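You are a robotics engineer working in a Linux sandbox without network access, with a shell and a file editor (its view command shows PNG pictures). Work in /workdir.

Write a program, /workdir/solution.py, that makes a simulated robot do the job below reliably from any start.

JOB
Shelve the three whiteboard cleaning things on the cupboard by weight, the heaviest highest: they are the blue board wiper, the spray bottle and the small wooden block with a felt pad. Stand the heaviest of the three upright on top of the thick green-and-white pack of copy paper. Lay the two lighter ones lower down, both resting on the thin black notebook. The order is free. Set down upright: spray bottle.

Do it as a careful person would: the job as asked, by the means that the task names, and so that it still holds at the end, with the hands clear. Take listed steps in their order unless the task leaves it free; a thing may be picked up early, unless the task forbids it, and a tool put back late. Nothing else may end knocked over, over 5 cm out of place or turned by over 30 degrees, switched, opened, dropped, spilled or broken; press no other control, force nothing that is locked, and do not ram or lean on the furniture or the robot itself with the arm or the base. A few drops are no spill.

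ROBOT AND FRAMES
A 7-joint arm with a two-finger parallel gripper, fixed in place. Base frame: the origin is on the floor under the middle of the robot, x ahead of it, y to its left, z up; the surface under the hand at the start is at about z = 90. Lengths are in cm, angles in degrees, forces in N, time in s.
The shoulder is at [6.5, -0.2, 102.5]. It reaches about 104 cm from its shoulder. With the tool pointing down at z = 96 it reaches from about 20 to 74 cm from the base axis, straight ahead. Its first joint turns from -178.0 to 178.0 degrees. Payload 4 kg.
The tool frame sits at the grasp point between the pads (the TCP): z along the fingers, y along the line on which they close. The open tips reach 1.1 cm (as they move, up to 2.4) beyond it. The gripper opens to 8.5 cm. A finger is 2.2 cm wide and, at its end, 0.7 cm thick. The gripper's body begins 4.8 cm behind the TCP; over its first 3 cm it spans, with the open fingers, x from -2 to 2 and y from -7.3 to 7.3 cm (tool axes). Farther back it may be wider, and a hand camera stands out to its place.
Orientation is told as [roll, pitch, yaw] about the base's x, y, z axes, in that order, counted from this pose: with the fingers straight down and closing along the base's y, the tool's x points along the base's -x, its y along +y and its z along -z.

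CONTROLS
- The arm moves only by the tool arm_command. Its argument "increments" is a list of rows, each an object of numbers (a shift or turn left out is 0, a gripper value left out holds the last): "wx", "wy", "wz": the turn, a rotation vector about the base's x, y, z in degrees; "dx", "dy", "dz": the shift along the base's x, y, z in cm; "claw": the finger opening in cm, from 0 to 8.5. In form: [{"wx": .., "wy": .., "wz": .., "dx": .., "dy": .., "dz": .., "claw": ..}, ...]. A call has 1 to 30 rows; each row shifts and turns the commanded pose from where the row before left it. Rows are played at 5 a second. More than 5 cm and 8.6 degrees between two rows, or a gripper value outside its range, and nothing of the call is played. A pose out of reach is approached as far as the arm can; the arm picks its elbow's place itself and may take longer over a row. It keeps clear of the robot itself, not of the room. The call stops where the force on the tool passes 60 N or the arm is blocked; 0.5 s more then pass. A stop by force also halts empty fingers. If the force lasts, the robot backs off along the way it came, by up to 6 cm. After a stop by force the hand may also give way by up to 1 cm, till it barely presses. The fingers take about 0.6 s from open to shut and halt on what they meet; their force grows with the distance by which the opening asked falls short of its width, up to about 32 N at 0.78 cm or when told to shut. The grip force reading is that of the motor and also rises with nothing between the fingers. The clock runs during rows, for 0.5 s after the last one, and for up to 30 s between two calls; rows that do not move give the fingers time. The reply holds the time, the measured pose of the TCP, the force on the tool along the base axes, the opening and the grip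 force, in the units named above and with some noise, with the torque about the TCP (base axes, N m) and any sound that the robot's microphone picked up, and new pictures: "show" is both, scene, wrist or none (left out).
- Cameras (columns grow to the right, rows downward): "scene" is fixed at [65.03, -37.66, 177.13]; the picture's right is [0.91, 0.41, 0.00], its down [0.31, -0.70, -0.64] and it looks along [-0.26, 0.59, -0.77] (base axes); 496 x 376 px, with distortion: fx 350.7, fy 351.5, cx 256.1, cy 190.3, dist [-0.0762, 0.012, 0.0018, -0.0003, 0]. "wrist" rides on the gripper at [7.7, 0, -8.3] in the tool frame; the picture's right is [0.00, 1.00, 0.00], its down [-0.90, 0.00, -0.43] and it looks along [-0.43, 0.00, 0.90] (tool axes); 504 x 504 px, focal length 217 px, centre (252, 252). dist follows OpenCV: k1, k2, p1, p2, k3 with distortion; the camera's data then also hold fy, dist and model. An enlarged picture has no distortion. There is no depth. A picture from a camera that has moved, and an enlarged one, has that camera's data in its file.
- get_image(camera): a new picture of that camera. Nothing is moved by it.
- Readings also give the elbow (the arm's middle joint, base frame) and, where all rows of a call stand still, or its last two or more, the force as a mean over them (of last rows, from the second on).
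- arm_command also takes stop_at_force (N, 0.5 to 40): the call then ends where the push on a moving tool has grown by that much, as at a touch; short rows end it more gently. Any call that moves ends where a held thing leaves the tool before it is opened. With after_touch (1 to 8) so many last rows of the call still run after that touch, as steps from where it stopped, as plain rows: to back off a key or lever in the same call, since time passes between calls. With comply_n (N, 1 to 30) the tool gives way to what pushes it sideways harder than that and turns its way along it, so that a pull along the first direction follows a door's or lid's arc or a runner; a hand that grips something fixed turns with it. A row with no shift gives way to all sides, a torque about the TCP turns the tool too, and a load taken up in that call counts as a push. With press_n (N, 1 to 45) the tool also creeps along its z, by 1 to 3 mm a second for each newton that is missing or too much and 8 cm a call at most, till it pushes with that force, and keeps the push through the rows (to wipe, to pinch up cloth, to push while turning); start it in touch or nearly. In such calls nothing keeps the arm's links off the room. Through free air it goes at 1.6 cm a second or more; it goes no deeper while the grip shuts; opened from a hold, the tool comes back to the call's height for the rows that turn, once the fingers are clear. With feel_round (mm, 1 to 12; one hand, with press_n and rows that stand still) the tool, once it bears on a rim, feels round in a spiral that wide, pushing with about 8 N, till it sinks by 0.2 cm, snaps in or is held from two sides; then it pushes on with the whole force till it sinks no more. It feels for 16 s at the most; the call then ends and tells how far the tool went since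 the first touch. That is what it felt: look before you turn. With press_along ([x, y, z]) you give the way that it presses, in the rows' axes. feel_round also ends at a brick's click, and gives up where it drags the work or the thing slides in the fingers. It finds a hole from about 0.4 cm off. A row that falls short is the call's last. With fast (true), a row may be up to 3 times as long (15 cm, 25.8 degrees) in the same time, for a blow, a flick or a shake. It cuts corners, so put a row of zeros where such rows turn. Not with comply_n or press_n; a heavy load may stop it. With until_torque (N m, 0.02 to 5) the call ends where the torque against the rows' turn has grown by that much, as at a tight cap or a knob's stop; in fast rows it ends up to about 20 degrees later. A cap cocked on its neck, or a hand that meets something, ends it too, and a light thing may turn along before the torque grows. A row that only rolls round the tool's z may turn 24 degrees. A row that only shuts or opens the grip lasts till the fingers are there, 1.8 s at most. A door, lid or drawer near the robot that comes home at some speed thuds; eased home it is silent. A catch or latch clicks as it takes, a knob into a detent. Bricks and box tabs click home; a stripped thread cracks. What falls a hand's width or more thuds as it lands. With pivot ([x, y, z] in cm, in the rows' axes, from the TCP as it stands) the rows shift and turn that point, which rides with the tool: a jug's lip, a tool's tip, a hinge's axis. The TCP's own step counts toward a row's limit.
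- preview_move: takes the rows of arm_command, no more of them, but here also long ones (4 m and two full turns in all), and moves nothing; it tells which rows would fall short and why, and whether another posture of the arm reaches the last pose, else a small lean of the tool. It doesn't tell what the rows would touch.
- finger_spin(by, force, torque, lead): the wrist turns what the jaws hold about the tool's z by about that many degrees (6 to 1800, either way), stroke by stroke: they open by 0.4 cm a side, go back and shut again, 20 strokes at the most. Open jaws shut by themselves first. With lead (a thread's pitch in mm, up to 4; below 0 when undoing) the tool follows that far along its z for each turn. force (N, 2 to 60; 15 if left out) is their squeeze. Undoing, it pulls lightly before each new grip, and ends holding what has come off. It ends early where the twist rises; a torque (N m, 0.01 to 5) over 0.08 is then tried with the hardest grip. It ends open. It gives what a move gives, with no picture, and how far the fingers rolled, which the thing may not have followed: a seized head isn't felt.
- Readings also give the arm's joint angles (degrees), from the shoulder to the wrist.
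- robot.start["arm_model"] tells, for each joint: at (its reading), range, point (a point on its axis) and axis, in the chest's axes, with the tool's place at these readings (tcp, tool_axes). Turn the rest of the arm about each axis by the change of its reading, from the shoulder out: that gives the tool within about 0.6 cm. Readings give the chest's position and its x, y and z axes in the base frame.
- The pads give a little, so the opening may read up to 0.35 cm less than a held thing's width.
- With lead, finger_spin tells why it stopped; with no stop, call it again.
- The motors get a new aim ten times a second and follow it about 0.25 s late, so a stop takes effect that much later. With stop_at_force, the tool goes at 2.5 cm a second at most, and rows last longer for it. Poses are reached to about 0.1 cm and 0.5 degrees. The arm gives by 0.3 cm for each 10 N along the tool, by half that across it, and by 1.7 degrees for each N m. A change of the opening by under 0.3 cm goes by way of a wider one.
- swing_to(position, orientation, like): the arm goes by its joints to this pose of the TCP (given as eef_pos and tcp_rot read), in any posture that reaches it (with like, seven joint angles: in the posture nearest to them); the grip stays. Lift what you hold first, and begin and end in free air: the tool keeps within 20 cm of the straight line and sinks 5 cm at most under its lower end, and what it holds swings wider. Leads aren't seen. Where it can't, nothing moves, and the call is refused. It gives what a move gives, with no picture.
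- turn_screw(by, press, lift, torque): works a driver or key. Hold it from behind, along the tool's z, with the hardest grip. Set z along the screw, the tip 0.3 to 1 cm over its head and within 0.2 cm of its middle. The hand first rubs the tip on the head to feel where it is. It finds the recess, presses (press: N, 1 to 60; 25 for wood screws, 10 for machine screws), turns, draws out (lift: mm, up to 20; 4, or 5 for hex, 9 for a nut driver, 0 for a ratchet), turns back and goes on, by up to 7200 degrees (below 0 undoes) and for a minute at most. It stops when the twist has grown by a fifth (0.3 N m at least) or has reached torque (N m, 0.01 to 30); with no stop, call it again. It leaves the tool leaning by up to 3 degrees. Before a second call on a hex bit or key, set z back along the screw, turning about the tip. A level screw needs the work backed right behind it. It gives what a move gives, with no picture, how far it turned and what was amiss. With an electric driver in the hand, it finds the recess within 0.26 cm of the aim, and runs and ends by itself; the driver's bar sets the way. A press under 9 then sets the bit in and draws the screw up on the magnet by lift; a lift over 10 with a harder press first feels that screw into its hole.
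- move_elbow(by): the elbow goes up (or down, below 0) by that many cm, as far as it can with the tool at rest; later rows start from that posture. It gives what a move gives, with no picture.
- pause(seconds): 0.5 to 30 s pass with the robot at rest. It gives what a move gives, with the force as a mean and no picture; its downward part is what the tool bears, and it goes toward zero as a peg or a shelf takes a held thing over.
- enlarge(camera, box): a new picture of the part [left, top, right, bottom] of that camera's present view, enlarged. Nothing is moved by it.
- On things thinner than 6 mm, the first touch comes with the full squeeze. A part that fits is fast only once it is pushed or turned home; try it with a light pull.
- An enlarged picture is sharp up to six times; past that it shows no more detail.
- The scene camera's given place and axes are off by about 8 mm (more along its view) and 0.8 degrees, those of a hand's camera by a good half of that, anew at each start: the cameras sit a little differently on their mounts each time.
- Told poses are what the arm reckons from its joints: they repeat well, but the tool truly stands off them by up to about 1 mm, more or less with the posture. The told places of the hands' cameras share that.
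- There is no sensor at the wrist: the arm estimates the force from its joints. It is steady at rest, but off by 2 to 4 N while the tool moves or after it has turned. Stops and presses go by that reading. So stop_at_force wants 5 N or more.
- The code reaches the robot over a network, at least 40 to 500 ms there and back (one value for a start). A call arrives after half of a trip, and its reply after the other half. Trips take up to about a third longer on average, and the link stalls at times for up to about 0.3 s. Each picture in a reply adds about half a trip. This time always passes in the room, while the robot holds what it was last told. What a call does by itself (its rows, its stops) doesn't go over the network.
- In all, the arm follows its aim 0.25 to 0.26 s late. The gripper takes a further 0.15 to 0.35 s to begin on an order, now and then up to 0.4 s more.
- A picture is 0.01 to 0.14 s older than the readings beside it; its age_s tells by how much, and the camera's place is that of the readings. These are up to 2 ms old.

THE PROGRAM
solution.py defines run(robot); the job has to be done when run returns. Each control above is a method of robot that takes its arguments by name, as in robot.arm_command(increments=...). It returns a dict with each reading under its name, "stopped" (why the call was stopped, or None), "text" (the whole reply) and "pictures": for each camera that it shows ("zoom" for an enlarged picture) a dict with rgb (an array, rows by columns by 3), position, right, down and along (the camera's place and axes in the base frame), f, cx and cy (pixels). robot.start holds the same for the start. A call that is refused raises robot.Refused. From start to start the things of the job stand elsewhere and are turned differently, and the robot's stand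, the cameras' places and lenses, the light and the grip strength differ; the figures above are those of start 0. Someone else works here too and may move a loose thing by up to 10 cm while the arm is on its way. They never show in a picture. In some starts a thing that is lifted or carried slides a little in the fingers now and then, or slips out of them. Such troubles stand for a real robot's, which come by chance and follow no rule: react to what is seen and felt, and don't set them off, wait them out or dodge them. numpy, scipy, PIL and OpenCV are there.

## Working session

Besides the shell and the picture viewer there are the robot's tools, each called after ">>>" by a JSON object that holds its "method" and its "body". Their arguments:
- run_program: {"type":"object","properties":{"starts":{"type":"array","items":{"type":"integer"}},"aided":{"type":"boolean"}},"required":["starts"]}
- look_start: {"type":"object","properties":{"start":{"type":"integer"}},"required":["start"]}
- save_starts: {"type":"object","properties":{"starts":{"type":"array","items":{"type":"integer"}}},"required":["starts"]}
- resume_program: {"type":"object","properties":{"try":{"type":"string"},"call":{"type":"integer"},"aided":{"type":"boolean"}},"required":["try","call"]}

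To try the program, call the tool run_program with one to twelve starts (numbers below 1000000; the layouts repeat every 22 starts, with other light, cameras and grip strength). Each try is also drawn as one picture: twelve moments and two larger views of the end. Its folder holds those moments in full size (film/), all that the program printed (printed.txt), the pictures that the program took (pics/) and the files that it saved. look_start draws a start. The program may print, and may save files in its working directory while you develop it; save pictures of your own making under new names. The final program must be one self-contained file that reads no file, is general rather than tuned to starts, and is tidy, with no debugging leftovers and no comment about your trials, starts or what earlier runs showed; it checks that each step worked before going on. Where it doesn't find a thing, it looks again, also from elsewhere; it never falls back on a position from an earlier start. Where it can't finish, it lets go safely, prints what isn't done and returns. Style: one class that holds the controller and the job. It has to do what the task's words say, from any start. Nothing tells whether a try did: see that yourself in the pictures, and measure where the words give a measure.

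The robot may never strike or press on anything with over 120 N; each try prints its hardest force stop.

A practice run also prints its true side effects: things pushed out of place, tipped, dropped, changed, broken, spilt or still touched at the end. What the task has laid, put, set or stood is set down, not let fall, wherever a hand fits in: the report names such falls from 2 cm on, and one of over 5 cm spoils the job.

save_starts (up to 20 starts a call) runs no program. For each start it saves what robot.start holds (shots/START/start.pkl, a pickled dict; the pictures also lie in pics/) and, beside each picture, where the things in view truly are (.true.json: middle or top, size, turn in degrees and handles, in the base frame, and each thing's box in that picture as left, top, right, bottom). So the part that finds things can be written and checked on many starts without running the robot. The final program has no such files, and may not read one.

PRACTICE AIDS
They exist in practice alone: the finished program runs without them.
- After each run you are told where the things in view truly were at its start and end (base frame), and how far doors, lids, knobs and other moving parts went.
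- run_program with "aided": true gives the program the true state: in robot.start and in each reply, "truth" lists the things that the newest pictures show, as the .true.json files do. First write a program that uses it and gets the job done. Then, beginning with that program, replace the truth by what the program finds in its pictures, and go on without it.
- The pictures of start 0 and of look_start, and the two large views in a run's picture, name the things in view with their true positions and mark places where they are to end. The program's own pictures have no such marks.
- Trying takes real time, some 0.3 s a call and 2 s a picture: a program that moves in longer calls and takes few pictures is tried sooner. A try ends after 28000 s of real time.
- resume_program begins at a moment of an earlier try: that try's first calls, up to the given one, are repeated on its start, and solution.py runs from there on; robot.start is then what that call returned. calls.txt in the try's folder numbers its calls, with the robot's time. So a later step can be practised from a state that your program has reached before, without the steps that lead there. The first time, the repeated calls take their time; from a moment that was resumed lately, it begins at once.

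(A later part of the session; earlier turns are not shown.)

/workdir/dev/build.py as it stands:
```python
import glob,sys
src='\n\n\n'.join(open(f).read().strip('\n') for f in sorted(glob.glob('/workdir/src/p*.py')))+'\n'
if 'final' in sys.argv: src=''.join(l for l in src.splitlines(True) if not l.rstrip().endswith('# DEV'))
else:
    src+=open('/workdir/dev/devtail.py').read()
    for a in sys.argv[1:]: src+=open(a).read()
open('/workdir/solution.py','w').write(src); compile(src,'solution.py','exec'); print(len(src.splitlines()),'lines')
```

>>> {"method": "run_program", "body": {"starts": [21,23,34,38,40,24], "aided": true}}

```text
start 21: the program ran to its end; ended at 145 s after 70 calls; force stops 0; side effects: none; picture: runs/019_start21/film.png
truly, at the start (base frame, cm): alcohol spray bottle middle [22.3, 52.9, 101.2], turned -56.0 degrees; ream of paper middle [61.9, 14.6, 92.6], turned -44.0 degrees; felt cleaning block middle [12.7, 35.8, 91.2], turned 128.0 degrees; notebook middle [33.7, 29.6, 90.6], turned -33.0 degrees; board wiper middle [-0.3, 52.0, 91.3], turned -163.0 degrees; glue stick middle [19.3, 44.8, 94.8], turned 45.0 degrees; alcohol spray bottle trigger middle [20.6, 55.4, 108.0], turned to -0.0 degrees (shut 0.0, open 20.0)
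truly, at the end (base frame, cm): alcohol spray bottle middle [62.8, 14.8, 106.4], turned -149.0 degrees; ream of paper middle [61.9, 14.6, 92.6], turned -44.0 degrees; felt cleaning block middle [12.7, 35.8, 91.2], turned 128.0 degrees; notebook middle [33.7, 29.6, 90.6], turned -33.0 degrees; board wiper middle [-0.3, 52.0, 91.3], turned -163.0 degrees; glue stick middle [19.3, 44.8, 94.8], turned 45.0 degrees; book middle [15.4, 61.4, 101.7], turned -45.0 degrees; book middle [12.7, 64.1, 101.7], turned -45.0 degrees; book middle [10.1, 66.7, 101.7], turned -45.0 degrees
truly, parts that move: alcohol spray bottle trigger turns from 0 (shut) to 20 (open) degrees: -0 at the start, -0 to -0 on the way, -0 at the end
Setback: the spray bottle slipped out of the fingers

start 23: the program ran to its end; ended at 184 s after 92 calls; force stops 0; side effects: none; picture: runs/019_start23/film.png
truly, at the start (base frame, cm): alcohol spray bottle middle [39.5, 54.9, 101.2], turned -107.0 degrees; ream of paper middle [67.5, 22.7, 92.6], turned -32.0 degrees; felt cleaning block middle [20.1, 56.7, 91.2], turned -158.0 degrees; notebook middle [32.9, 34.3, 90.6], turned -27.0 degrees; board wiper middle [3.6, 51.4, 91.3], turned 161.0 degrees; glue stick middle [22.9, 48.3, 94.8], turned 45.0 degrees; book middle [18.9, 65.0, 101.7], turned -45.0 degrees; book middle [16.3, 67.6, 101.7], turned -45.0 degrees; book middle [13.7, 70.2, 101.7], turned -45.0 degrees; alcohol spray bottle trigger middle [40.4, 57.8, 108.0], turned to -0.0 degrees (shut 0.0, open 20.0)
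truly, at the end (base frame, cm): alcohol spray bottle middle [68.6, 22.9, 106.4], turned -132.0 degrees; ream of paper middle [67.5, 22.7, 92.6], turned -32.0 degrees; felt cleaning block middle [20.1, 56.7, 91.2], turned -158.0 degrees; notebook middle [32.9, 34.3, 90.6], turned -27.0 degrees; board wiper middle [3.6, 51.4, 91.3], turned 161.0 degrees; glue stick middle [22.9, 48.3, 94.8], turned 45.0 degrees; book middle [18.9, 65.0, 101.7], turned -45.0 degrees; book middle [16.3, 67.6, 101.7], turned -45.0 degrees; book middle [13.7, 70.2, 101.7], turned -45.0 degrees
truly, parts that move: alcohol spray bottle trigger turns from 0 (shut) to 20 (open) degrees: -0 at the start, -0 to -0 on the way, -0 at the end
Setback: TIPPED toward 285

start 34: the program ran to its end; ended at 209 s after 100 calls; force stops 0; side effects: none; picture: runs/019_start34/film.png
truly, at the start (base frame, cm): alcohol spray bottle middle [54.7, 37.2, 101.2], turned -112.0 degrees; ream of paper middle [66.3, 5.3, 92.6], turned 62.0 degrees; felt cleaning block middle [20.9, 38.5, 91.2], turned 72.0 degrees; notebook middle [42.9, 19.6, 90.6], turned -35.0 degrees; board wiper middle [32.4, 52.9, 91.3], turned -123.0 degrees
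truly, at the end (base frame, cm): alcohol spray bottle middle [65.7, 5.3, 106.4], turned -36.0 degrees; ream of paper middle [66.3, 5.3, 92.6], turned 62.0 degrees; felt cleaning block middle [20.9, 38.5, 91.2], turned 72.0 degrees; notebook middle [42.7, 19.8, 90.6], turned -34.0 degrees; board wiper middle [32.4, 52.9, 91.3], turned -123.0 degrees; book middle [26.0, 57.9, 101.7], turned -45.0 degrees; book middle [23.3, 60.5, 101.7], turned -45.0 degrees; book middle [20.7, 63.1, 101.7], turned -45.0 degrees; glue stick middle [29.9, 41.2, 94.8], turned 45.0 degrees
truly, parts that move: alcohol spray bottle trigger turns from 0 (shut) to 20 (open) degrees: -0 at the start, -0 to -0 on the way, -0 at the end
Setback: TIPPED toward 120
Setback: no grip on the spray bottle was found

start 38: the program ran to its end; ended at 151 s after 79 calls; force stops 0; side effects: none; picture: runs/019_start38/film.png
truly, at the start (base frame, cm): alcohol spray bottle middle [42.8, 59.6, 101.2], turned -147.0 degrees; ream of paper middle [61.2, 6.8, 92.6], turned -104.0 degrees; felt cleaning block middle [18.4, 41.7, 91.2], turned -34.0 degrees; notebook middle [39.3, 34.4, 90.6], turned 150.0 degrees; board wiper middle [6.4, 53.7, 91.3], turned -88.0 degrees; glue stick middle [26.4, 44.8, 94.8], turned 45.0 degrees
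truly, at the end (base frame, cm): alcohol spray bottle middle [60.9, 8.2, 106.4], turned -19.0 degrees; ream of paper middle [61.2, 6.8, 92.6], turned -104.0 degrees; felt cleaning block middle [18.4, 41.7, 91.2], turned -34.0 degrees; notebook middle [39.3, 34.4, 90.6], turned 150.0 degrees; board wiper middle [6.4, 53.7, 91.3], turned -88.0 degrees; glue stick middle [26.4, 44.8, 94.8], turned 45.0 degrees; book middle [22.4, 61.4, 101.7], turned -45.0 degrees; book middle [19.8, 64.1, 101.7], turned -45.0 degrees; book middle [17.2, 66.7, 101.7], turned -45.0 degrees
truly, parts that move: alcohol spray bottle trigger turns from 0 (shut) to 20 (open) degrees: -0 at the start, -0 to -0 on the way, -0 at the end
Setback: TIPPED toward 120

start 40: the program ran to its end; ended at 174 s after 97 calls; force stops 0; side effects: none; picture: runs/019_start40/film.png
truly, at the start (base frame, cm): alcohol spray bottle middle [53.4, 41.9, 101.2], turned -168.0 degrees; ream of paper middle [62.2, 6.7, 92.6], turned -39.0 degrees; felt cleaning block middle [31.2, 43.2, 91.2], turned -161.0 degrees; notebook middle [41.2, 25.7, 90.6], turned -35.0 degrees; board wiper middle [16.9, 41.1, 91.3], turned 150.0 degrees; glue stick middle [26.4, 37.7, 94.8], turned 45.0 degrees; book middle [22.4, 54.4, 101.7], turned -45.0 degrees; book middle [19.8, 57.0, 101.7], turned -45.0 degrees; book middle [17.2, 59.6, 101.7], turned -45.0 degrees; alcohol spray bottle trigger middle [56.4, 42.6, 108.0], turned to -0.0 degrees (shut 0.0, open 20.0)
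truly, at the end (base frame, cm): alcohol spray bottle middle [67.2, 6.3, 106.4], turned -15.0 degrees; ream of paper middle [62.2, 6.7, 92.6], turned -39.0 degrees; felt cleaning block middle [31.2, 43.2, 91.2], turned -161.0 degrees; notebook middle [41.2, 25.7, 90.6], turned -35.0 degrees; board wiper middle [16.9, 41.1, 91.3], turned 150.0 degrees; book middle [22.4, 54.4, 101.7], turned -45.0 degrees; book middle [19.8, 57.0, 101.7], turned -45.0 degrees; book middle [17.2, 59.6, 101.7], turned -45.0 degrees; glue stick middle [26.4, 37.7, 94.8], turned 45.0 degrees
truly, parts that move: alcohol spray bottle trigger turns from 0 (shut) to 20 (open) degrees: -0 at the start, -0 to -0 on the way, -0 at the end
Setback: TIPPED toward 120

start 24: the program ran to its end; ended at 183 s after 94 calls; force stops 0; side effects: none; picture: runs/019_start24/film.png
truly, at the start (base frame, cm): alcohol spray bottle middle [37.3, 61.7, 101.2], turned -173.0 degrees; ream of paper middle [57.3, 16.5, 92.6], turned 36.0 degrees; felt cleaning block middle [23.6, 55.8, 91.2], turned -45.0 degrees; notebook middle [41.1, 38.5, 90.6], turned -148.0 degrees; board wiper middle [7.6, 46.7, 91.3], turned -144.0 degrees; glue stick middle [22.9, 48.3, 94.8], turned 45.0 degrees; book middle [18.9, 65.0, 101.7], turned -45.0 degrees; book middle [16.3, 67.6, 101.7], turned -45.0 degrees; book middle [13.7, 70.2, 101.7], turned -45.0 degrees; alcohol spray bottle trigger middle [40.3, 62.1, 108.0], turned to -0.0 degrees (shut 0.0, open 20.0)
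truly, at the end (base frame, cm): alcohol spray bottle middle [58.2, 15.7, 106.4], turned -162.0 degrees; ream of paper middle [57.4, 16.4, 92.6], turned 37.0 degrees; felt cleaning block middle [23.6, 55.8, 91.2], turned -45.0 degrees; notebook middle [41.1, 38.5, 90.6], turned -148.0 degrees; board wiper middle [7.6, 46.7, 91.3], turned -144.0 degrees; glue stick middle [22.9, 48.3, 94.8], turned 45.0 degrees; book middle [18.9, 65.0, 101.7], turned -45.0 degrees; book middle [16.3, 67.6, 101.7], turned -45.0 degrees; book middle [13.7, 70.2, 101.7], turned -45.0 degrees
truly, parts that move: alcohol spray bottle trigger turns from 0 (shut) to 20 (open) degrees: -0 at the start, -0 to -0 on the way, -0 at the end
Setback: TIPPED toward 240
```

```bash
cd /workdir; cp -r src src_bak019; python3 dev/build.py; cat dev/audit.py; cat dev/devtail.py; df -h /workdir | tail -1
```

```text
1408 lines
from lg import *
NM={BOTTLE:'alcohol spray bottle',WIPER:'board wiper',BLOCK:'felt cleaning block'}
for f in sorted(sum([glob.glob(f'/workdir/runs/{a}*/log.pkl') for a in sys.argv[1:]],[])):
    L=pickle.load(open(f,'rb')); s=int(f.split('start')[1].split('/')[0]); T,cup=layout(s); n=-1; cur=None; near={}; R=L[0][2]; errs=[]; finds=[]; S=None; tilts={}; grips=[]
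    wall=placed(cup.place,[box((-150,23.7,0),(150,60,150))])
    for name,k,r,t in L:
        if name=='trace':
            S=r
            if k[0]=='grip':
                cur=k[1]
                if cur==BOTTLE: grips.append('%s%.0f'%('h' if k[2][2]==2.4 else 'n',k[2][0][5]))
            if k[0]=='find' and (n>10 or k[2] is None): finds.append('%d%s%s'%(n,k[1][:4],'?' if k[2] is None else ''))
            continue
        n+=1
        if name=='arm_command' and 'eef_pos' in r:
            a,b=tool_pose(toolof(R)),tool_pose(toolof(r)); b[3]=a[3]+wrap(b[3]-a[3]); P=tool_place(np.linspace(a,b,12)); balls=hand_balls(round(min(r['grip_width'],8.5),1))
            held=r['grip_force']>8 and r['grip_width']>1 and cur
            if held and tilts.get(cur,0)<15: balls=np.vstack([balls,fill_with_balls(placed(np.linalg.inv(P[0])@T[cur],MODELS[cur].parts))])
            for o,bx in [(o,placed(T[o],MODELS[o].parts)) for o in T if o!=cur and tilts.get(o,0)<15]+[('wall',wall)]:
                c=clearance(P,balls if not('stop_at_force' in k or 'claw' in k['increments'][0]) else hand_balls(round(min(r['grip_width'],8.5),1)),bx).min()
                if o in(NOTEBOOK,) and c>0.15 and b[2]<104 and not held or o==NOTEBOOK and held and c>0.15 and min(a[2],b[2])<95: continue
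                if c<near.get(o,(1.2,))[0]: near[o]=(c,n)
            if k['increments'][0].get('claw')==0 and tilts.get(cur,0)<15: errs.append('%.1f/%.0f'%(length(err(cur,S['places'][cur],T[cur])[:2]),err(cur,S['places'][cur],T[cur])[2]))
        if 'eef_pos' in r: R=r
        if 'truth' in r:
            T.update({a:b for a,b in truth_places(r['truth']).items() if a!=BOOKS})
            for th in r['truth']:
                for a,b in NM.items():
                    if th['name']==b: tilts[a]=th['tilt']
    print(f.split('/')[3],'inset',[round(float(inset(T[a],a,SHELF[a],T[SHELF[a]])),1) for a in SHELF],'tilt',list(tilts.values()),grips,'err',' '.join(errs),'| near',' '.join('%s %.1f@%d'%(o[:4],*v) for o,v in near.items()),'| finds',' '.join(finds),'cpu %.0f'%L[-1][3])


import pickle as _pickle, time as _time, traceback as _tb
class _Proxy:
    def __init__(s, robot):
        s._r = robot; s.start = robot.start; s.Refused = robot.Refused; s.log = [("start", {}, dict(robot.start), 0)]
    def __getattr__(s, name):
        def call(**k):
            try: r = getattr(s._r, name)(**k)
            except s._r.Refused as e:
                s.log.append((name, k, {"refused": str(e)}, _time.process_time())); raise
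            s.log.append((name, k, dict(r), _time.process_time())); return r
        return call
def _plain(x):
    return tuple(_plain(y) for y in x) if isinstance(x, tuple) else x
def _trace(self, *a):
    self.robot.log.append(("trace", _plain(a), {"places": {k: v.copy() for k, v in self.places.items()}, "lost": set(self.lost), "load": _plain(self.load), "mount": self.mount, "wood": self.wood, "cupboard": _plain(self.cupboard)}, _time.process_time()))
Shelver.trace = _trace
def run(robot):
    p = _Proxy(robot); s = Shelver(p)
    try:
        if "_hook" in globals(): _hook(s)
        s.work()
    except Exception: print(_tb.format_exc()[-1500:])
    finally:
        s.trace("end"); _pickle.dump(p.log, open("log.pkl", "wb"))
import builtins as _b
def print(*a):
    if not str(a[0]).startswith("The "): _b.print(*a)
/dev/vda        252G  6.7G   75G   9% /
```

>>> {"method": "run_program", "body": {"starts": [116,125,121,138,147,110,111,112,113,114], "aided": true}}

```text
start 116: the program ran to its end; ended at 231 s after 124 calls; force stops 0; side effects: none; picture: runs/020_start116/film.png
truly, at the start (base frame, cm): alcohol spray bottle middle [55.5, 21.7, 101.2], turned 0.0 degrees; ream of paper middle [42.6, -36.6, 92.6], turned -13.0 degrees; felt cleaning block middle [39.7, 23.3, 91.2], turned 35.0 degrees; notebook middle [40.7, -5.7, 90.6], turned 36.0 degrees; board wiper middle [36.8, 36.1, 91.3], turned 28.0 degrees; glue stick middle [45.3, 13.0, 94.8], turned 0.0 degrees; alcohol spray bottle trigger middle [52.4, 21.7, 108.0], turned to -0.0 degrees (shut 0.0, open 20.0); book middle [54.3, 27.6, 101.7], turned -90.0 degrees; book middle [54.3, 31.3, 101.7], turned -90.0 degrees; book middle [54.3, 35.0, 101.7], turned -90.0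 degrees
truly, at the end (base frame, cm): alcohol spray bottle middle [40.8, -35.9, 106.4], turned -70.0 degrees; ream of paper middle [42.6, -36.6, 92.6], turned -13.0 degrees; felt cleaning block middle [39.8, -0.5, 92.5], turned -53.0 degrees; notebook middle [40.7, -5.7, 90.6], turned 35.0 degrees; board wiper middle [43.8, -9.3, 92.6], turned 35.0 degrees; alcohol spray bottle trigger middle [39.7, -33.1, 113.2], turned to -0.0 degrees (shut 0.0, open 20.0); glue stick middle [45.3, 13.0, 94.8], turned 0.0 degrees
truly, parts that move: alcohol spray bottle trigger turns from 0 (shut) to 20 (open) degrees: -0 at the start, -0 to -0 on the way, -0 at the end
Setback: the felt block is no longer where it was

start 125: the program ran to its end; ended at 179 s after 103 calls; force stops 0; side effects: none; picture: runs/020_start125/film.png
truly, at the start (base frame, cm): alcohol spray bottle middle [45.3, 60.5, 101.2], turned -39.0 degrees; ream of paper middle [62.4, 18.1, 92.6], turned -129.0 degrees; felt cleaning block middle [34.5, 52.6, 91.2], turned -87.0 degrees; notebook middle [40.2, 32.1, 90.6], turned 149.0 degrees; board wiper middle [9.6, 53.2, 91.3], turned 134.0 degrees; glue stick middle [26.4, 44.8, 94.8], turned 45.0 degrees
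truly, at the end (base frame, cm): alcohol spray bottle middle [62.8, 19.8, 106.4], turned -106.0 degrees; ream of paper middle [62.4, 18.1, 92.6], turned -129.0 degrees; felt cleaning block middle [39.6, 27.9, 92.5], turned -121.0 degrees; notebook middle [40.2, 32.1, 90.6], turned 149.0 degrees; board wiper middle [42.6, 36.6, 92.6], turned 149.0 degrees
truly, parts that move: alcohol spray bottle trigger turns from 0 (shut) to 20 (open) degrees: -0 at the start, -0 to -0 on the way, -0 at the end

start 121: the program ran to its end; ended at 212 s after 108 calls; force stops 0; side effects: none; picture: runs/020_start121/film.png
truly, at the start (base frame, cm): alcohol spray bottle middle [24.0, 53.6, 101.2], turned -135.0 degrees; ream of paper middle [62.1, 20.9, 92.6], turned 109.0 degrees; felt cleaning block middle [22.2, 35.9, 91.2], turned 73.0 degrees; notebook middle [42.4, 44.4, 90.6], turned 140.0 degrees; board wiper middle [5.9, 45.4, 91.3], turned 86.0 degrees; alcohol spray bottle trigger middle [26.2, 55.7, 108.0], turned to -0.0 degrees (shut 0.0, open 20.0); glue stick middle [19.3, 44.8, 94.8], turned 45.0 degrees; book middle [15.4, 61.4, 101.7], turned -45.0 degrees; book middle [12.7, 64.1, 101.7], turned -45.0 degrees; book middle [10.1, 66.7, 101.7], turned -45.0 degrees
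truly, at the end (base frame, cm): alcohol spray bottle middle [63.5, 20.2, 106.4], turned 169.0 degrees; ream of paper middle [62.1, 20.9, 92.6], turned 109.0 degrees; felt cleaning block middle [44.7, 47.7, 92.5], turned -41.0 degrees; notebook middle [42.4, 44.4, 90.6], turned 140.0 degrees; board wiper middle [39.1, 40.7, 92.6], turned -40.0 degrees; alcohol spray bottle trigger middle [66.5, 19.6, 113.2], turned to -0.0 degrees (shut 0.0, open 20.0)
truly, parts that move: alcohol spray bottle trigger turns from 0 (shut) to 20 (open) degrees: -0 at the start, -0 to -0 on the way, -0 at the end
Setback: the felt block is no longer where it was

start 138: the program ran to its end; ended at 347 s after 190 calls; force stops 0; side effects: book tipped; book tipped; book tipped; book was pushed out of place; book was pushed out of place; book was pushed out of place; picture: runs/020_start138/film.png
truly, at the start (base frame, cm): alcohol spray bottle middle [55.5, 21.7, 101.2], turned 0.0 degrees; ream of paper middle [42.6, -36.6, 92.6], turned -13.0 degrees; felt cleaning block middle [39.7, 23.3, 91.2], turned 35.0 degrees; notebook middle [40.7, -5.7, 90.6], turned 36.0 degrees; board wiper middle [36.8, 36.1, 91.3], turned 28.0 degrees; alcohol spray bottle trigger middle [52.4, 21.7, 108.0], turned to -0.0 degrees (shut 0.0, open 20.0); glue stick middle [45.3, 13.0, 94.8], turned 0.0 degrees; book middle [54.3, 27.6, 101.7], turned -90.0 degrees; book middle [54.3, 31.3, 101.7], turned -90.0 degrees; book middle [54.3, 35.0, 101.7], turned -90.0 degrees
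truly, at the end (base frame, cm): alcohol spray bottle middle [43.0, -36.6, 106.4], turned -88.0 degrees; ream of paper middle [42.6, -36.6, 92.6], turned -13.0 degrees; felt cleaning block middle [39.6, -1.1, 92.5], turned -58.0 degrees; notebook middle [40.7, -5.7, 90.6], turned 35.0 degrees; board wiper middle [44.0, -9.5, 92.6], turned 36.0 degrees
truly, parts that move: alcohol spray bottle trigger turns from 0 (shut) to 20 (open) degrees: -0 at the start, -0 to -0 on the way, -0 at the end
Setback: the spray bottle slipped out of the fingers
Setback: the spray bottle slipped out of the fingers
Setback: the felt block is no longer where it was

start 147: the program ran to its end; ended at 194 s after 103 calls; force stops 0; side effects: none; picture: runs/020_start147/film.png
truly, at the start (base frame, cm): alcohol spray bottle middle [45.3, 60.5, 101.2], turned -39.0 degrees; ream of paper middle [62.4, 18.1, 92.6], turned -129.0 degrees; felt cleaning block middle [34.5, 52.6, 91.2], turned -87.0 degrees; notebook middle [40.2, 32.1, 90.6], turned 149.0 degrees; board wiper middle [9.6, 53.2, 91.3], turned 134.0 degrees; glue stick middle [26.4, 44.8, 94.8], turned 45.0 degrees; book middle [22.4, 61.4, 101.7], turned -45.0 degrees; alcohol spray bottle trigger middle [42.9, 62.4, 108.0], turned to -0.0 degrees (shut 0.0, open 20.0); book middle [19.8, 64.1, 101.7], turned -45.0 degrees; book middle [17.2, 66.7, 101.7], turned -45.0 degrees
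truly, at the end (base frame, cm): alcohol spray bottle middle [61.7, 19.6, 106.4], turned -96.0 degrees; ream of paper middle [62.4, 18.1, 92.6], turned -129.0 degrees; felt cleaning block middle [39.6, 27.8, 92.5], turned -121.0 degrees; notebook middle [40.2, 32.1, 90.6], turned 149.0 degrees; board wiper middle [42.1, 36.6, 92.6], turned 148.0 degrees; book middle [22.4, 61.4, 101.7], turned -45.0 degrees; glue stick middle [26.4, 44.8, 94.8], turned 45.0 degrees; book middle [19.8, 64.1, 101.7], turned -45.0 degrees; book middle [17.2, 66.7, 101.7], turned -45.0 degrees
truly, parts that move: alcohol spray bottle trigger turns from 0 (shut) to 20 (open) degrees: -0 at the start, -0 to -0 on the way, -0 at the end

start 110: the program ran to its end; ended at 202 s after 115 calls; force stops 0; side effects: none; picture: runs/020_start110/film.png
truly, at the start (base frame, cm): alcohol spray bottle middle [23.2, 49.9, 101.2], turned -138.0 degrees; ream of paper middle [68.8, 12.4, 92.6], turned -44.0 degrees; felt cleaning block middle [20.7, 33.4, 91.2], turned 139.0 degrees; notebook middle [44.6, 35.3, 90.6], turned 166.0 degrees; board wiper middle [3.5, 54.2, 91.3], turned 158.0 degrees; glue stick middle [26.4, 44.8, 94.8], turned 45.0 degrees; alcohol spray bottle trigger middle [25.5, 51.9, 108.0], turned to -0.0 degrees (shut 0.0, open 20.0)
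truly, at the end (base frame, cm): alcohol spray bottle middle [70.1, 12.7, 106.4], turned -164.0 degrees; ream of paper middle [68.8, 12.4, 92.6], turned -44.0 degrees; felt cleaning block middle [45.4, 31.0, 92.5], turned 76.0 degrees; notebook middle [44.6, 35.3, 90.6], turned 166.0 degrees; board wiper middle [45.5, 40.2, 92.6], turned 165.0 degrees; book middle [22.4, 61.4, 101.7], turned -45.0 degrees; glue stick middle [26.4, 44.8, 94.8], turned 45.0 degrees; book middle [19.8, 64.1, 101.7], turned -45.0 degrees; book middle [17.2, 66.7, 101.7], turned -45.0 degrees
truly, parts that move: alcohol spray bottle trigger turns from 0 (shut) to 20 (open) degrees: -0 at the start, -0 to -0 on the way, -0 at the end
Setback: the board wiper is no longer where it was

start 111: the program ran to its end; ended at 189 s after 97 calls; force stops 0; side effects: none; picture: runs/020_start111/film.png
truly, at the start (base frame, cm): alcohol spray bottle middle [39.5, 54.9, 101.2], turned -107.0 degrees; ream of paper middle [67.5, 22.7, 92.6], turned -32.0 degrees; felt cleaning block middle [20.1, 56.7, 91.2], turned -158.0 degrees; notebook middle [32.9, 34.3, 90.6], turned -27.0 degrees; board wiper middle [3.6, 51.4, 91.3], turned 161.0 degrees; glue stick middle [22.9, 48.3, 94.8], turned 45.0 degrees; alcohol spray bottle trigger middle [40.4, 57.8, 108.0], turned to -0.0 degrees (shut 0.0, open 20.0); book middle [18.9, 65.0, 101.7], turned -45.0 degrees; book middle [16.3, 67.6, 101.7], turned -45.0 degrees
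truly, at the end (base frame, cm): alcohol spray bottle middle [68.9, 22.9, 106.4], turned -153.0 degrees; ream of paper middle [67.5, 22.7, 92.6], turned -32.0 degrees; felt cleaning block middle [31.3, 30.5, 92.5], turned -177.0 degrees; notebook middle [32.9, 34.3, 90.6], turned -27.0 degrees; board wiper middle [35.4, 38.9, 92.6], turned 153.0 degrees; alcohol spray bottle trigger middle [71.7, 24.3, 113.2], turned to -0.0 degrees (shut 0.0, open 20.0)
truly, parts that move: alcohol spray bottle trigger turns from 0 (shut) to 20 (open) degrees: -0 at the start, -0 to -0 on the way, -0 at the end

start 112: the program ran to its end; ended at 185 s after 106 calls; force stops 0; side effects: none; picture: runs/020_start112/film.png
truly, at the start (base frame, cm): alcohol spray bottle middle [37.3, 61.7, 101.2], turned -173.0 degrees; ream of paper middle [57.3, 16.5, 92.6], turned 36.0 degrees; felt cleaning block middle [23.6, 55.8, 91.2], turned -45.0 degrees; notebook middle [41.1, 38.5, 90.6], turned -148.0 degrees; board wiper middle [7.6, 46.7, 91.3], turned -144.0 degrees; glue stick middle [22.9, 48.3, 94.8], turned 45.0 degrees; book middle [18.9, 65.0, 101.7], turned -45.0 degrees; book middle [16.3, 67.6, 101.7], turned -45.0 degrees; alcohol spray bottle trigger middle [40.3, 62.1, 108.0], turned to -0.0 degrees (shut 0.0, open 20.0); book middle [13.7, 70.2, 101.7], turned -45.0 degrees
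truly, at the end (base frame, cm): alcohol spray bottle middle [58.0, 15.3, 106.4], turned 140.0 degrees; ream of paper middle [57.3, 16.5, 92.6], turned 36.0 degrees; felt cleaning block middle [41.5, 33.6, 92.5], turned -59.0 degrees; notebook middle [41.1, 38.5, 90.6], turned -148.0 degrees; board wiper middle [38.5, 43.1, 92.6], turned -149.0 degrees; alcohol spray bottle trigger middle [60.4, 13.4, 113.2], turned to -0.0 degrees (shut 0.0, open 20.0)
truly, parts that move: alcohol spray bottle trigger turns from 0 (shut) to 20 (open) degrees: -0 at the start, -0 to -0 on the way, -0 at the end; left cupboard door slides from 0 (shut) to 335 (open) mm: 0 at the start, 0 to 0 on the way, 0 at the end

start 113: the program ran to its end; ended at 209 s after 124 calls; force stops 0; side effects: none; picture: runs/020_start113/film.png
truly, at the start (base frame, cm): alcohol spray bottle middle [38.0, 61.1, 101.2], turned 154.0 degrees; ream of paper middle [68.5, 15.4, 92.6], turned 42.0 degrees; felt cleaning block middle [30.6, 32.7, 91.2], turned -175.0 degrees; notebook middle [54.5, 41.4, 90.6], turned -117.0 degrees; board wiper middle [27.6, 54.3, 91.3], turned -132.0 degrees; glue stick middle [26.4, 44.8, 94.8], turned 45.0 degrees; book middle [22.4, 61.4, 101.7], turned -45.0 degrees; book middle [19.8, 64.1, 101.7], turned -45.0 degrees; alcohol spray bottle trigger middle [40.8, 59.7, 108.0], turned to -0.0 degrees (shut 0.0, open 20.0); book middle [17.2, 66.7, 101.7], turned -45.0 degrees
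truly, at the end (base frame, cm): alcohol spray bottle middle [69.8, 14.5, 106.4], turned 148.0 degrees; ream of paper middle [68.5, 15.4, 92.6], turned 42.0 degrees; felt cleaning block middle [56.5, 36.8, 92.5], turned 154.0 degrees; notebook middle [54.5, 41.4, 90.6], turned -117.0 degrees; board wiper middle [49.4, 43.8, 92.6], turned -116.0 degrees; glue stick middle [26.4, 44.8, 94.8], turned 45.0 degrees; book middle [22.4, 61.4, 101.7], turned -45.0 degrees; book middle [19.8, 64.1, 101.7], turned -45.0 degrees; book middle [17.2, 66.7, 101.7], turned -45.0 degrees
truly, parts that move: alcohol spray bottle trigger turns from 0 (shut) to 20 (open) degrees: -0 at the start, -0 to -0 on the way, -0 at the end
Setback: the board wiper slipped out of the fingers

start 114: the program ran to its end; ended at 226 s after 135 calls; force stops 0; side effects: none; picture: runs/020_start114/film.png
truly, at the start (base frame, cm): alcohol spray bottle middle [48.2, 41.5, 101.2], turned 119.0 degrees; ream of paper middle [64.6, 13.7, 92.6], turned -5.0 degrees; felt cleaning block middle [16.3, 32.0, 91.2], turned -132.0 degrees; notebook middle [35.6, 28.1, 90.6], turned -55.0 degrees; board wiper middle [9.1, 40.7, 91.3], turned -133.0 degrees; alcohol spray bottle trigger middle [49.7, 38.9, 108.0], turned to -0.0 degrees (shut 0.0, open 20.0); glue stick middle [22.8, 41.2, 94.8], turned 45.0 degrees; book middle [18.9, 57.9, 101.7], turned -45.0 degrees
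truly, at the end (base frame, cm): alcohol spray bottle middle [63.9, 12.9, 106.4], turned 53.0 degrees; ream of paper middle [64.6, 13.7, 92.6], turned -5.0 degrees; felt cleaning block middle [30.8, 27.6, 92.5], turned -144.0 degrees; notebook middle [35.6, 28.1, 90.6], turned -55.0 degrees; board wiper middle [40.0, 30.8, 92.6], turned 125.0 degrees; book middle [18.9, 57.9, 101.7], turned -45.0 degrees; glue stick middle [22.8, 41.2, 94.8], turned 45.0 degrees; book middle [16.3, 60.5, 101.7], turned -45.0 degrees; book middle [13.7, 63.1, 101.7], turned -45.0 degrees
truly, parts that move: alcohol spray bottle trigger turns from 0 (shut) to 20 (open) degrees: -0 at the start, -0 to -0 on the way, -0 at the end; left cupboard door slides from 0 (shut) to 335 (open) mm: 0 at the start, 0 to 0 on the way, 0 at the end
Setback: the board wiper slipped out of the fingers
Setback: the board wiper is no longer where it was
```

```bash
cd /workdir/dev; python3 audit.py 020; python3 lg.py 020_start138 8 110 | grep -v get_i | cut -c1-150
```

```text
020_start110 inset [5.4, 1.6, 2.9] tilt [0, 0, 0] ['h25'] err 0.0/0 0.3/0 0.2/-2 | near felt -0.5@27 pack 0.6@31 | finds 30felt 52boar cpu 39
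020_start111 inset [5.6, 1.9, 2.6] tilt [0, 0, 0] ['h35'] err 0.1/-0 0.1/1 0.1/0 | near book 0.4@76 glue 0.6@76 | finds  cpu 30
020_start112 inset [5.4, 1.7, 2.5] tilt [0, 0, 0] ['h40'] err 0.2/0 0.2/-0 0.3/0 | near  | finds  cpu 31
020_start113 inset [5.2, 1.8, 2.0] tilt [0, 0, 0] ['h40'] err 0.2/0 0.1/0 0.1/0 0.3/1 | near book 0.8@51 | finds 69boar cpu 42
020_start114 inset [5.6, 1.7, 2.6] tilt [0, 0, 0] ['h30'] err 0.2/-0 0.4/-0 0.2/0 0.4/-0 | near glue 1.2@54 note 0.0@93 | finds 69boar 78boar cpu 48
020_start116 inset [5.3, 1.5, 2.0] tilt [0, 0, 0] ['n80'] err 0.6/-3 0.2/0 0.2/0 | near  | finds 10book? 16book 88felt 90felt cpu 37
020_start121 inset [5.4, 1.9, 3.6] tilt [0, 0, 0] ['h30'] err 0.3/1 0.2/0 0.1/-0 | near boar 0.8@92 | finds 71felt cpu 38
020_start125 inset [6.2, 1.7, 3.0] tilt [0, 0, 0] ['n80'] err 0.1/-156 0.2/-0 0.2/-1 | near book 0.5@56 | finds  cpu 30
020_start138 inset [5.2, 1.4, 2.4] tilt [0, 0, 0] ['n80', 'n-12', 'h30'] err 1.0/-0 0.1/1 0.2/0 0.3/-1 | near note -0.0@104 book -2.3@171 | finds 10book? 16book 35book? 44book? 44spra 91book? 91spra 154felt 190book? cpu 77
020_start147 inset [5.2, 1.3, 2.9] tilt [0, 0, 0] ['n80'] err 0.7/-164 0.3/-0 0.3/-0 | near book 0.9@54 | finds  cpu 29
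9 arm_c 9  t16 [ 46.8 -16.3 125.9 -21.9  -0.   14.7] w 8.53 fz 2.9 
   find pack of copy paper (array([ 42.92, -37.05,  90.  ]), np.float64(1.0), array([ 0.32, -0.45, -0.19]))
   find notebook (array([40.86, -5.38, 90.  ]), np.float64(1.0), array([ 0.16,  0.32, -0.69]))
   find books None
   find spray bottle (array([56.22, 21.65, 90.  ]), np.float64(1.0), array([-0.13, -0.05, -2.86]))
   find board wiper (array([36.64, 36.25, 90.  ]), np.float64(1.0), array([-0.16,  0.15, -0.12]))
   find glue stick (array([45.03, 13.06, 90.  ]), np.float64(1.0), array([-0.27,  0.06,  0.15]))
   find felt block (array([39.76, 23.59, 90.  ]), np.float64(1.0), array([0.06, 0.29, 0.98]))
11 arm_c 6  t28 [ 43.1 -30.5 128.  -39.2   0.   23.8] w 8.53 fz 2.5 
13 arm_c 9  t31 [ 52.5 -12.  128.  -14.6  -0.1  24. ] w 8.53 fz 2.6 
15 arm_c 10  t35 [ 52.8  10.7 127.9  12.5  -0.4  23.8] w 8.53 fz 3.2 
   find books (array([54.4 , 31.66, 90.  ]), np.float64(1.0), array([ 0.1 ,  0.36, -0.73]))
   grip spray bottle [ 56.2  21.3 105.1  87.6   0.   80. ] [3.8 2.7 1.5]
17 arm_c 2 claw t39 [ 52.8  10.7 127.9  12.9  -0.3  23.8] w 3.81 fz 4.1 
18 arm_c 14  t42 [ 54.3  11.  117.3  49.9   0.1  51.7] w 3.81 fz 2.5 
20 arm_c 14  t47 [ 55.8  11.5 106.7  87.4   0.1  79.9] w 3.81 fz 0.8 
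22 arm_c 6 G t49 [ 55.6  14.1 106.3  86.    0.   80. ] w 3.81 fz -0.5 
24 arm_c 6 G t51 [ 55.7  16.5 105.8  84.9  -0.   80. ] w 3.81 fz -1.5 
26 arm_c 6 G t54 [ 55.8  19.2 105.5  83.9  -0.   80. ] w 3.81 fz 2.3 
28 arm_c 6 G t56 [ 56.1  21.7 105.   83.6   0.   80. ] w 3.81 fz -0.9 
30 arm_c 2 claw t58 [ 56.1  21.6 105.   83.5   0.1  80. ] w 2.81 fz 0.6 
31 arm_c 7  t60 [ 56.1  21.7 108.6  83.5   0.1  79.9] w 2.81 fz -7.0 
   release spray bottle [ 42.  -37.2 110.3  10.5   0.   80. ] [ 4.5  2.7 -0. ]
33 arm_c 22  t65 [ 52.4   5.8 110.   63.9  -0.   79.8] w 0.0 fz -1.0 stopped in row 17: the held thing left the tool; the command
34 arm_c 11  t68 [ 48.   -3.  111.7  64.   -0.   79.8] w 0.0 fz -1.7 
   find books None
36 arm_c 17  t72 [ 45.4 -10.6 118.4  18.7  -0.1  43.8] w 0.0 fz 0.9 
38 arm_c 17  t77 [ 42.7 -18.1 125.  -26.1   0.    8.2] w 0.0 fz 0.9 
40 arm_c 2 claw t80 [ 42.7 -18.1 125.  -26.6   0.    8.2] w 8.53 fz 1.5 
41 arm_c 8  t82 [ 47.   -1.  125.   -1.4  -0.2   7.8] w 8.53 fz 2.8 
43 arm_c 8  t85 [ 42.8  18.  125.   25.8  -0.3   7.8] w 8.53 fz 1.8 
   find books None
   find spray bottle (array([53.1 ,  6.73, 91.49]), np.float64(0.5), array([ 1.05, -9.96,  0.36]))
   grip spray bottle [ 51.6  19.9  98.7 -83.6   0.6 -12.1] [3.8 2.7 1.6]
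45 arm_c 2 claw t104 [ 42.8  18.  125.   25.7  -0.2   7.8] w 3.75 fz 1.5 
46 arm_c 14  t107 [ 47.3  17.9 116.7 -29.    0.   -1.9] w 3.75 fz 2.6 
48 arm_c 14  t111 [ 51.7  17.9 108.5 -83.6   0.3 -11.9] w 3.75 fz 1.9 
50 arm_c 5 G t113 [ 51.6  18.2 106.1 -84.1   0.3 -11.9] w 3.75 fz 0.6 
52 arm_c 5 G t115 [ 51.6  18.8 103.7 -84.1   0.3 -11.9] w 3.75 fz 0.4 
54 arm_c 5 G t118 [ 51.6  19.2 101.1 -84.    0.2 -11.9] w 3.75 fz 0.0 
56 arm_c 5 G t120 [ 51.6  19.6  98.7 -84.1   0.3 -11.9] w 3.75 fz -0.4 
58 arm_c 2 claw t122 [ 51.6  19.6  98.8 -84.1   0.4 -11.9] w 2.97 fz -0.8 
59 arm_c 2  t123 [ 51.7  19.   99.4 -84.2   0.4 -15.5] w 2.92 fz -6.2 
60 arm_c 2  t124 [ 51.7  18.4 100.2 -84.2   0.5 -18.8] w 2.97 fz -4.3 
61 arm_c 2  t125 [ 51.8  17.8 100.8 -84.2   0.4 -22.1] w 2.81 fz -6.2 
62 arm_c 2  t126 [ 51.9  17.2 101.4 -84.2   0.5 -25.4] w 2.81 fz -6.7 
63 arm_c 2  t127 [ 52.   16.5 102.  -84.1   0.1 -28.7] w 2.81 fz -6.2 
64 arm_c 2  t128 [ 52.   15.7 102.6 -84.2   0.3 -32.1] w 2.81 fz -5.1 
65 arm_c 2  t129 [ 52.2  15.  103.1 -84.1   0.3 -35.4] w 2.81 fz -6.3 
66 arm_c 2  t130 [ 52.3  14.2 103.6 -84.3   0.1 -38.6] w 2.81 fz -3.8 
67 arm_c 2  t131 [ 52.4  13.4 104.  -84.2   0.  -41.9] w 2.81 fz -5.1 
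68 arm_c 2  t132 [ 52.5  12.6 104.4 -84.1   0.  -45.2] w 2.81 fz -6.0 
69 arm_c 2  t133 [ 52.6  11.7 104.7 -84.3   0.  -48.7] w 2.81 fz -5.0 
70 arm_c 2  t134 [ 52.7  10.8 105.  -84.3   0.  -52. ] w 2.81 fz -3.5 
71 arm_c 2  t135 [ 52.8  10.  105.3 -84.4  -0.2 -55.2] w 2.81 fz -3.4 
72 arm_c 2  t136 [ 52.9   9.2 105.4 -84.2  -0.3 -58.5] w 2.81 fz -4.0 
73 arm_c 2  t137 [ 53.    8.2 105.6 -84.3  -0.3 -61.8] w 2.81 fz -4.3 
74 arm_c 2  t138 [ 53.    7.3 105.6 -84.3  -0.3 -65.2] w 2.81 fz -2.0 
75 arm_c 2  t139 [ 53.2   6.4 105.7 -84.4  -0.2 -68.5] w 2.81 fz -1.8 
76 arm_c 2  t140 [ 53.3   5.5 105.6 -84.4  -0.4 -71.9] w 2.81 fz -2.7 
77 arm_c 2  t141 [ 53.3   4.6 105.6 -84.3  -0.3 -75.2] w 2.81 fz -0.5 
78 arm_c 7  t143 [ 53.4   4.6 109.  -84.4  -0.3 -75.1] w 2.81 fz -10.2 
   release spray bottle [  42.8  -37.1  110.6 -163.5   -0.5  -69. ] [ 4.5  2.7 -0.1]
80 arm_c 17  t148 [  49.   -10.3  111.9 -109.3   -0.2  -72.8] w 0.0 fz -4.3 stopped in row 17: the held thing left the tool; the command
81 arm_c 9  t150 [  46.4  -17.6  114.2 -109.2   -0.3  -72.8] w 0.0 fz -4.0 
83 arm_c 10  t154 [  40.   -21.5  106.1 -111.5   -7.1  -32.3] w 0.0 fz -1.6 
85 arm_c 27  t160 [ 43.6 -23.  126.  -31.3  -0.3  14.8] w 0.0 fz -0.5 
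87 arm_c 2 claw t162 [ 43.6 -23.  126.  -31.3  -0.3  14.8] w 8.53 fz -0.3 
88 arm_c 8  t165 [ 49.7  -5.  126.   -6.8  -0.3  14.8] w 8.53 fz 0.5 
90 arm_c 9  t168 [ 47.1  15.6 126.   20.9  -0.4  14.6] w 8.53 fz 0.4 
   find books None
   find spray bottle (array([50.25, -8.33, 91.3 ]), np.float64(1.0), array([-0.26,  0.02, -2.89]))
   grip spray bottle [ 50.3  -8.3 112.7 -63.9   0.   30. ] [8.4 2.4 5.6]
92 arm_c 2 claw t180 [ 47.1  15.6 126.   20.8  -0.4  14.6] w 8.53 fz 0.0 
93 arm_c 20  t185 [ 48.   -3.9 121.4 -63.9  -0.1  29.7] w 8.53 fz -0.5 
95 arm_c 6 G t187 [ 48.6  -5.2 119.2 -60.8  -0.3  29.8] w 8.53 fz 1.8 
97 arm_c 6 G t190 [ 49.2  -6.3 117.  -60.3  -0.3  29.8] w 8.53 fz -0.2 
99 arm_c 6 G t192 [ 49.9  -7.5 114.9 -60.4  -0.3  29.8] w 8.53 fz 0.3 
101 arm_c 6 G t194 [ 50.5  -8.5 112.7 -60.4  -0.3  29.8] w 8.53 fz 0.4 
103 arm_c 2 claw t198 [ 50.5  -8.5 112.7 -60.3  -0.3  29.8] w 2.4 fz 0.5 
104 arm_c 7  t200 [ 50.6  -8.6 116.2 -60.3  -0.3  29.8] w 2.4 fz -6.8 
   release spray bottle [ 43.  -37.1 116.6 -88.    0.   30. ] [ 6.4  2.4 -0. ]
106 arm_c 17  t204 [ 46.6 -23.5 119.4 -66.5  -0.4  29.9] w 2.4 fz -6.1 
108 arm_c 16  t209 [ 43.  -37.2 120.1 -88.2  -0.3  29.9] w 2.4 fz -7.2 
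110 arm_c 24 G t213 [ 43.1 -37.3 117.3 -88.1  -0.3  29.9] w 2.4 fz -1.9 stopped in row 14: the force on the tool changed by as much 
```

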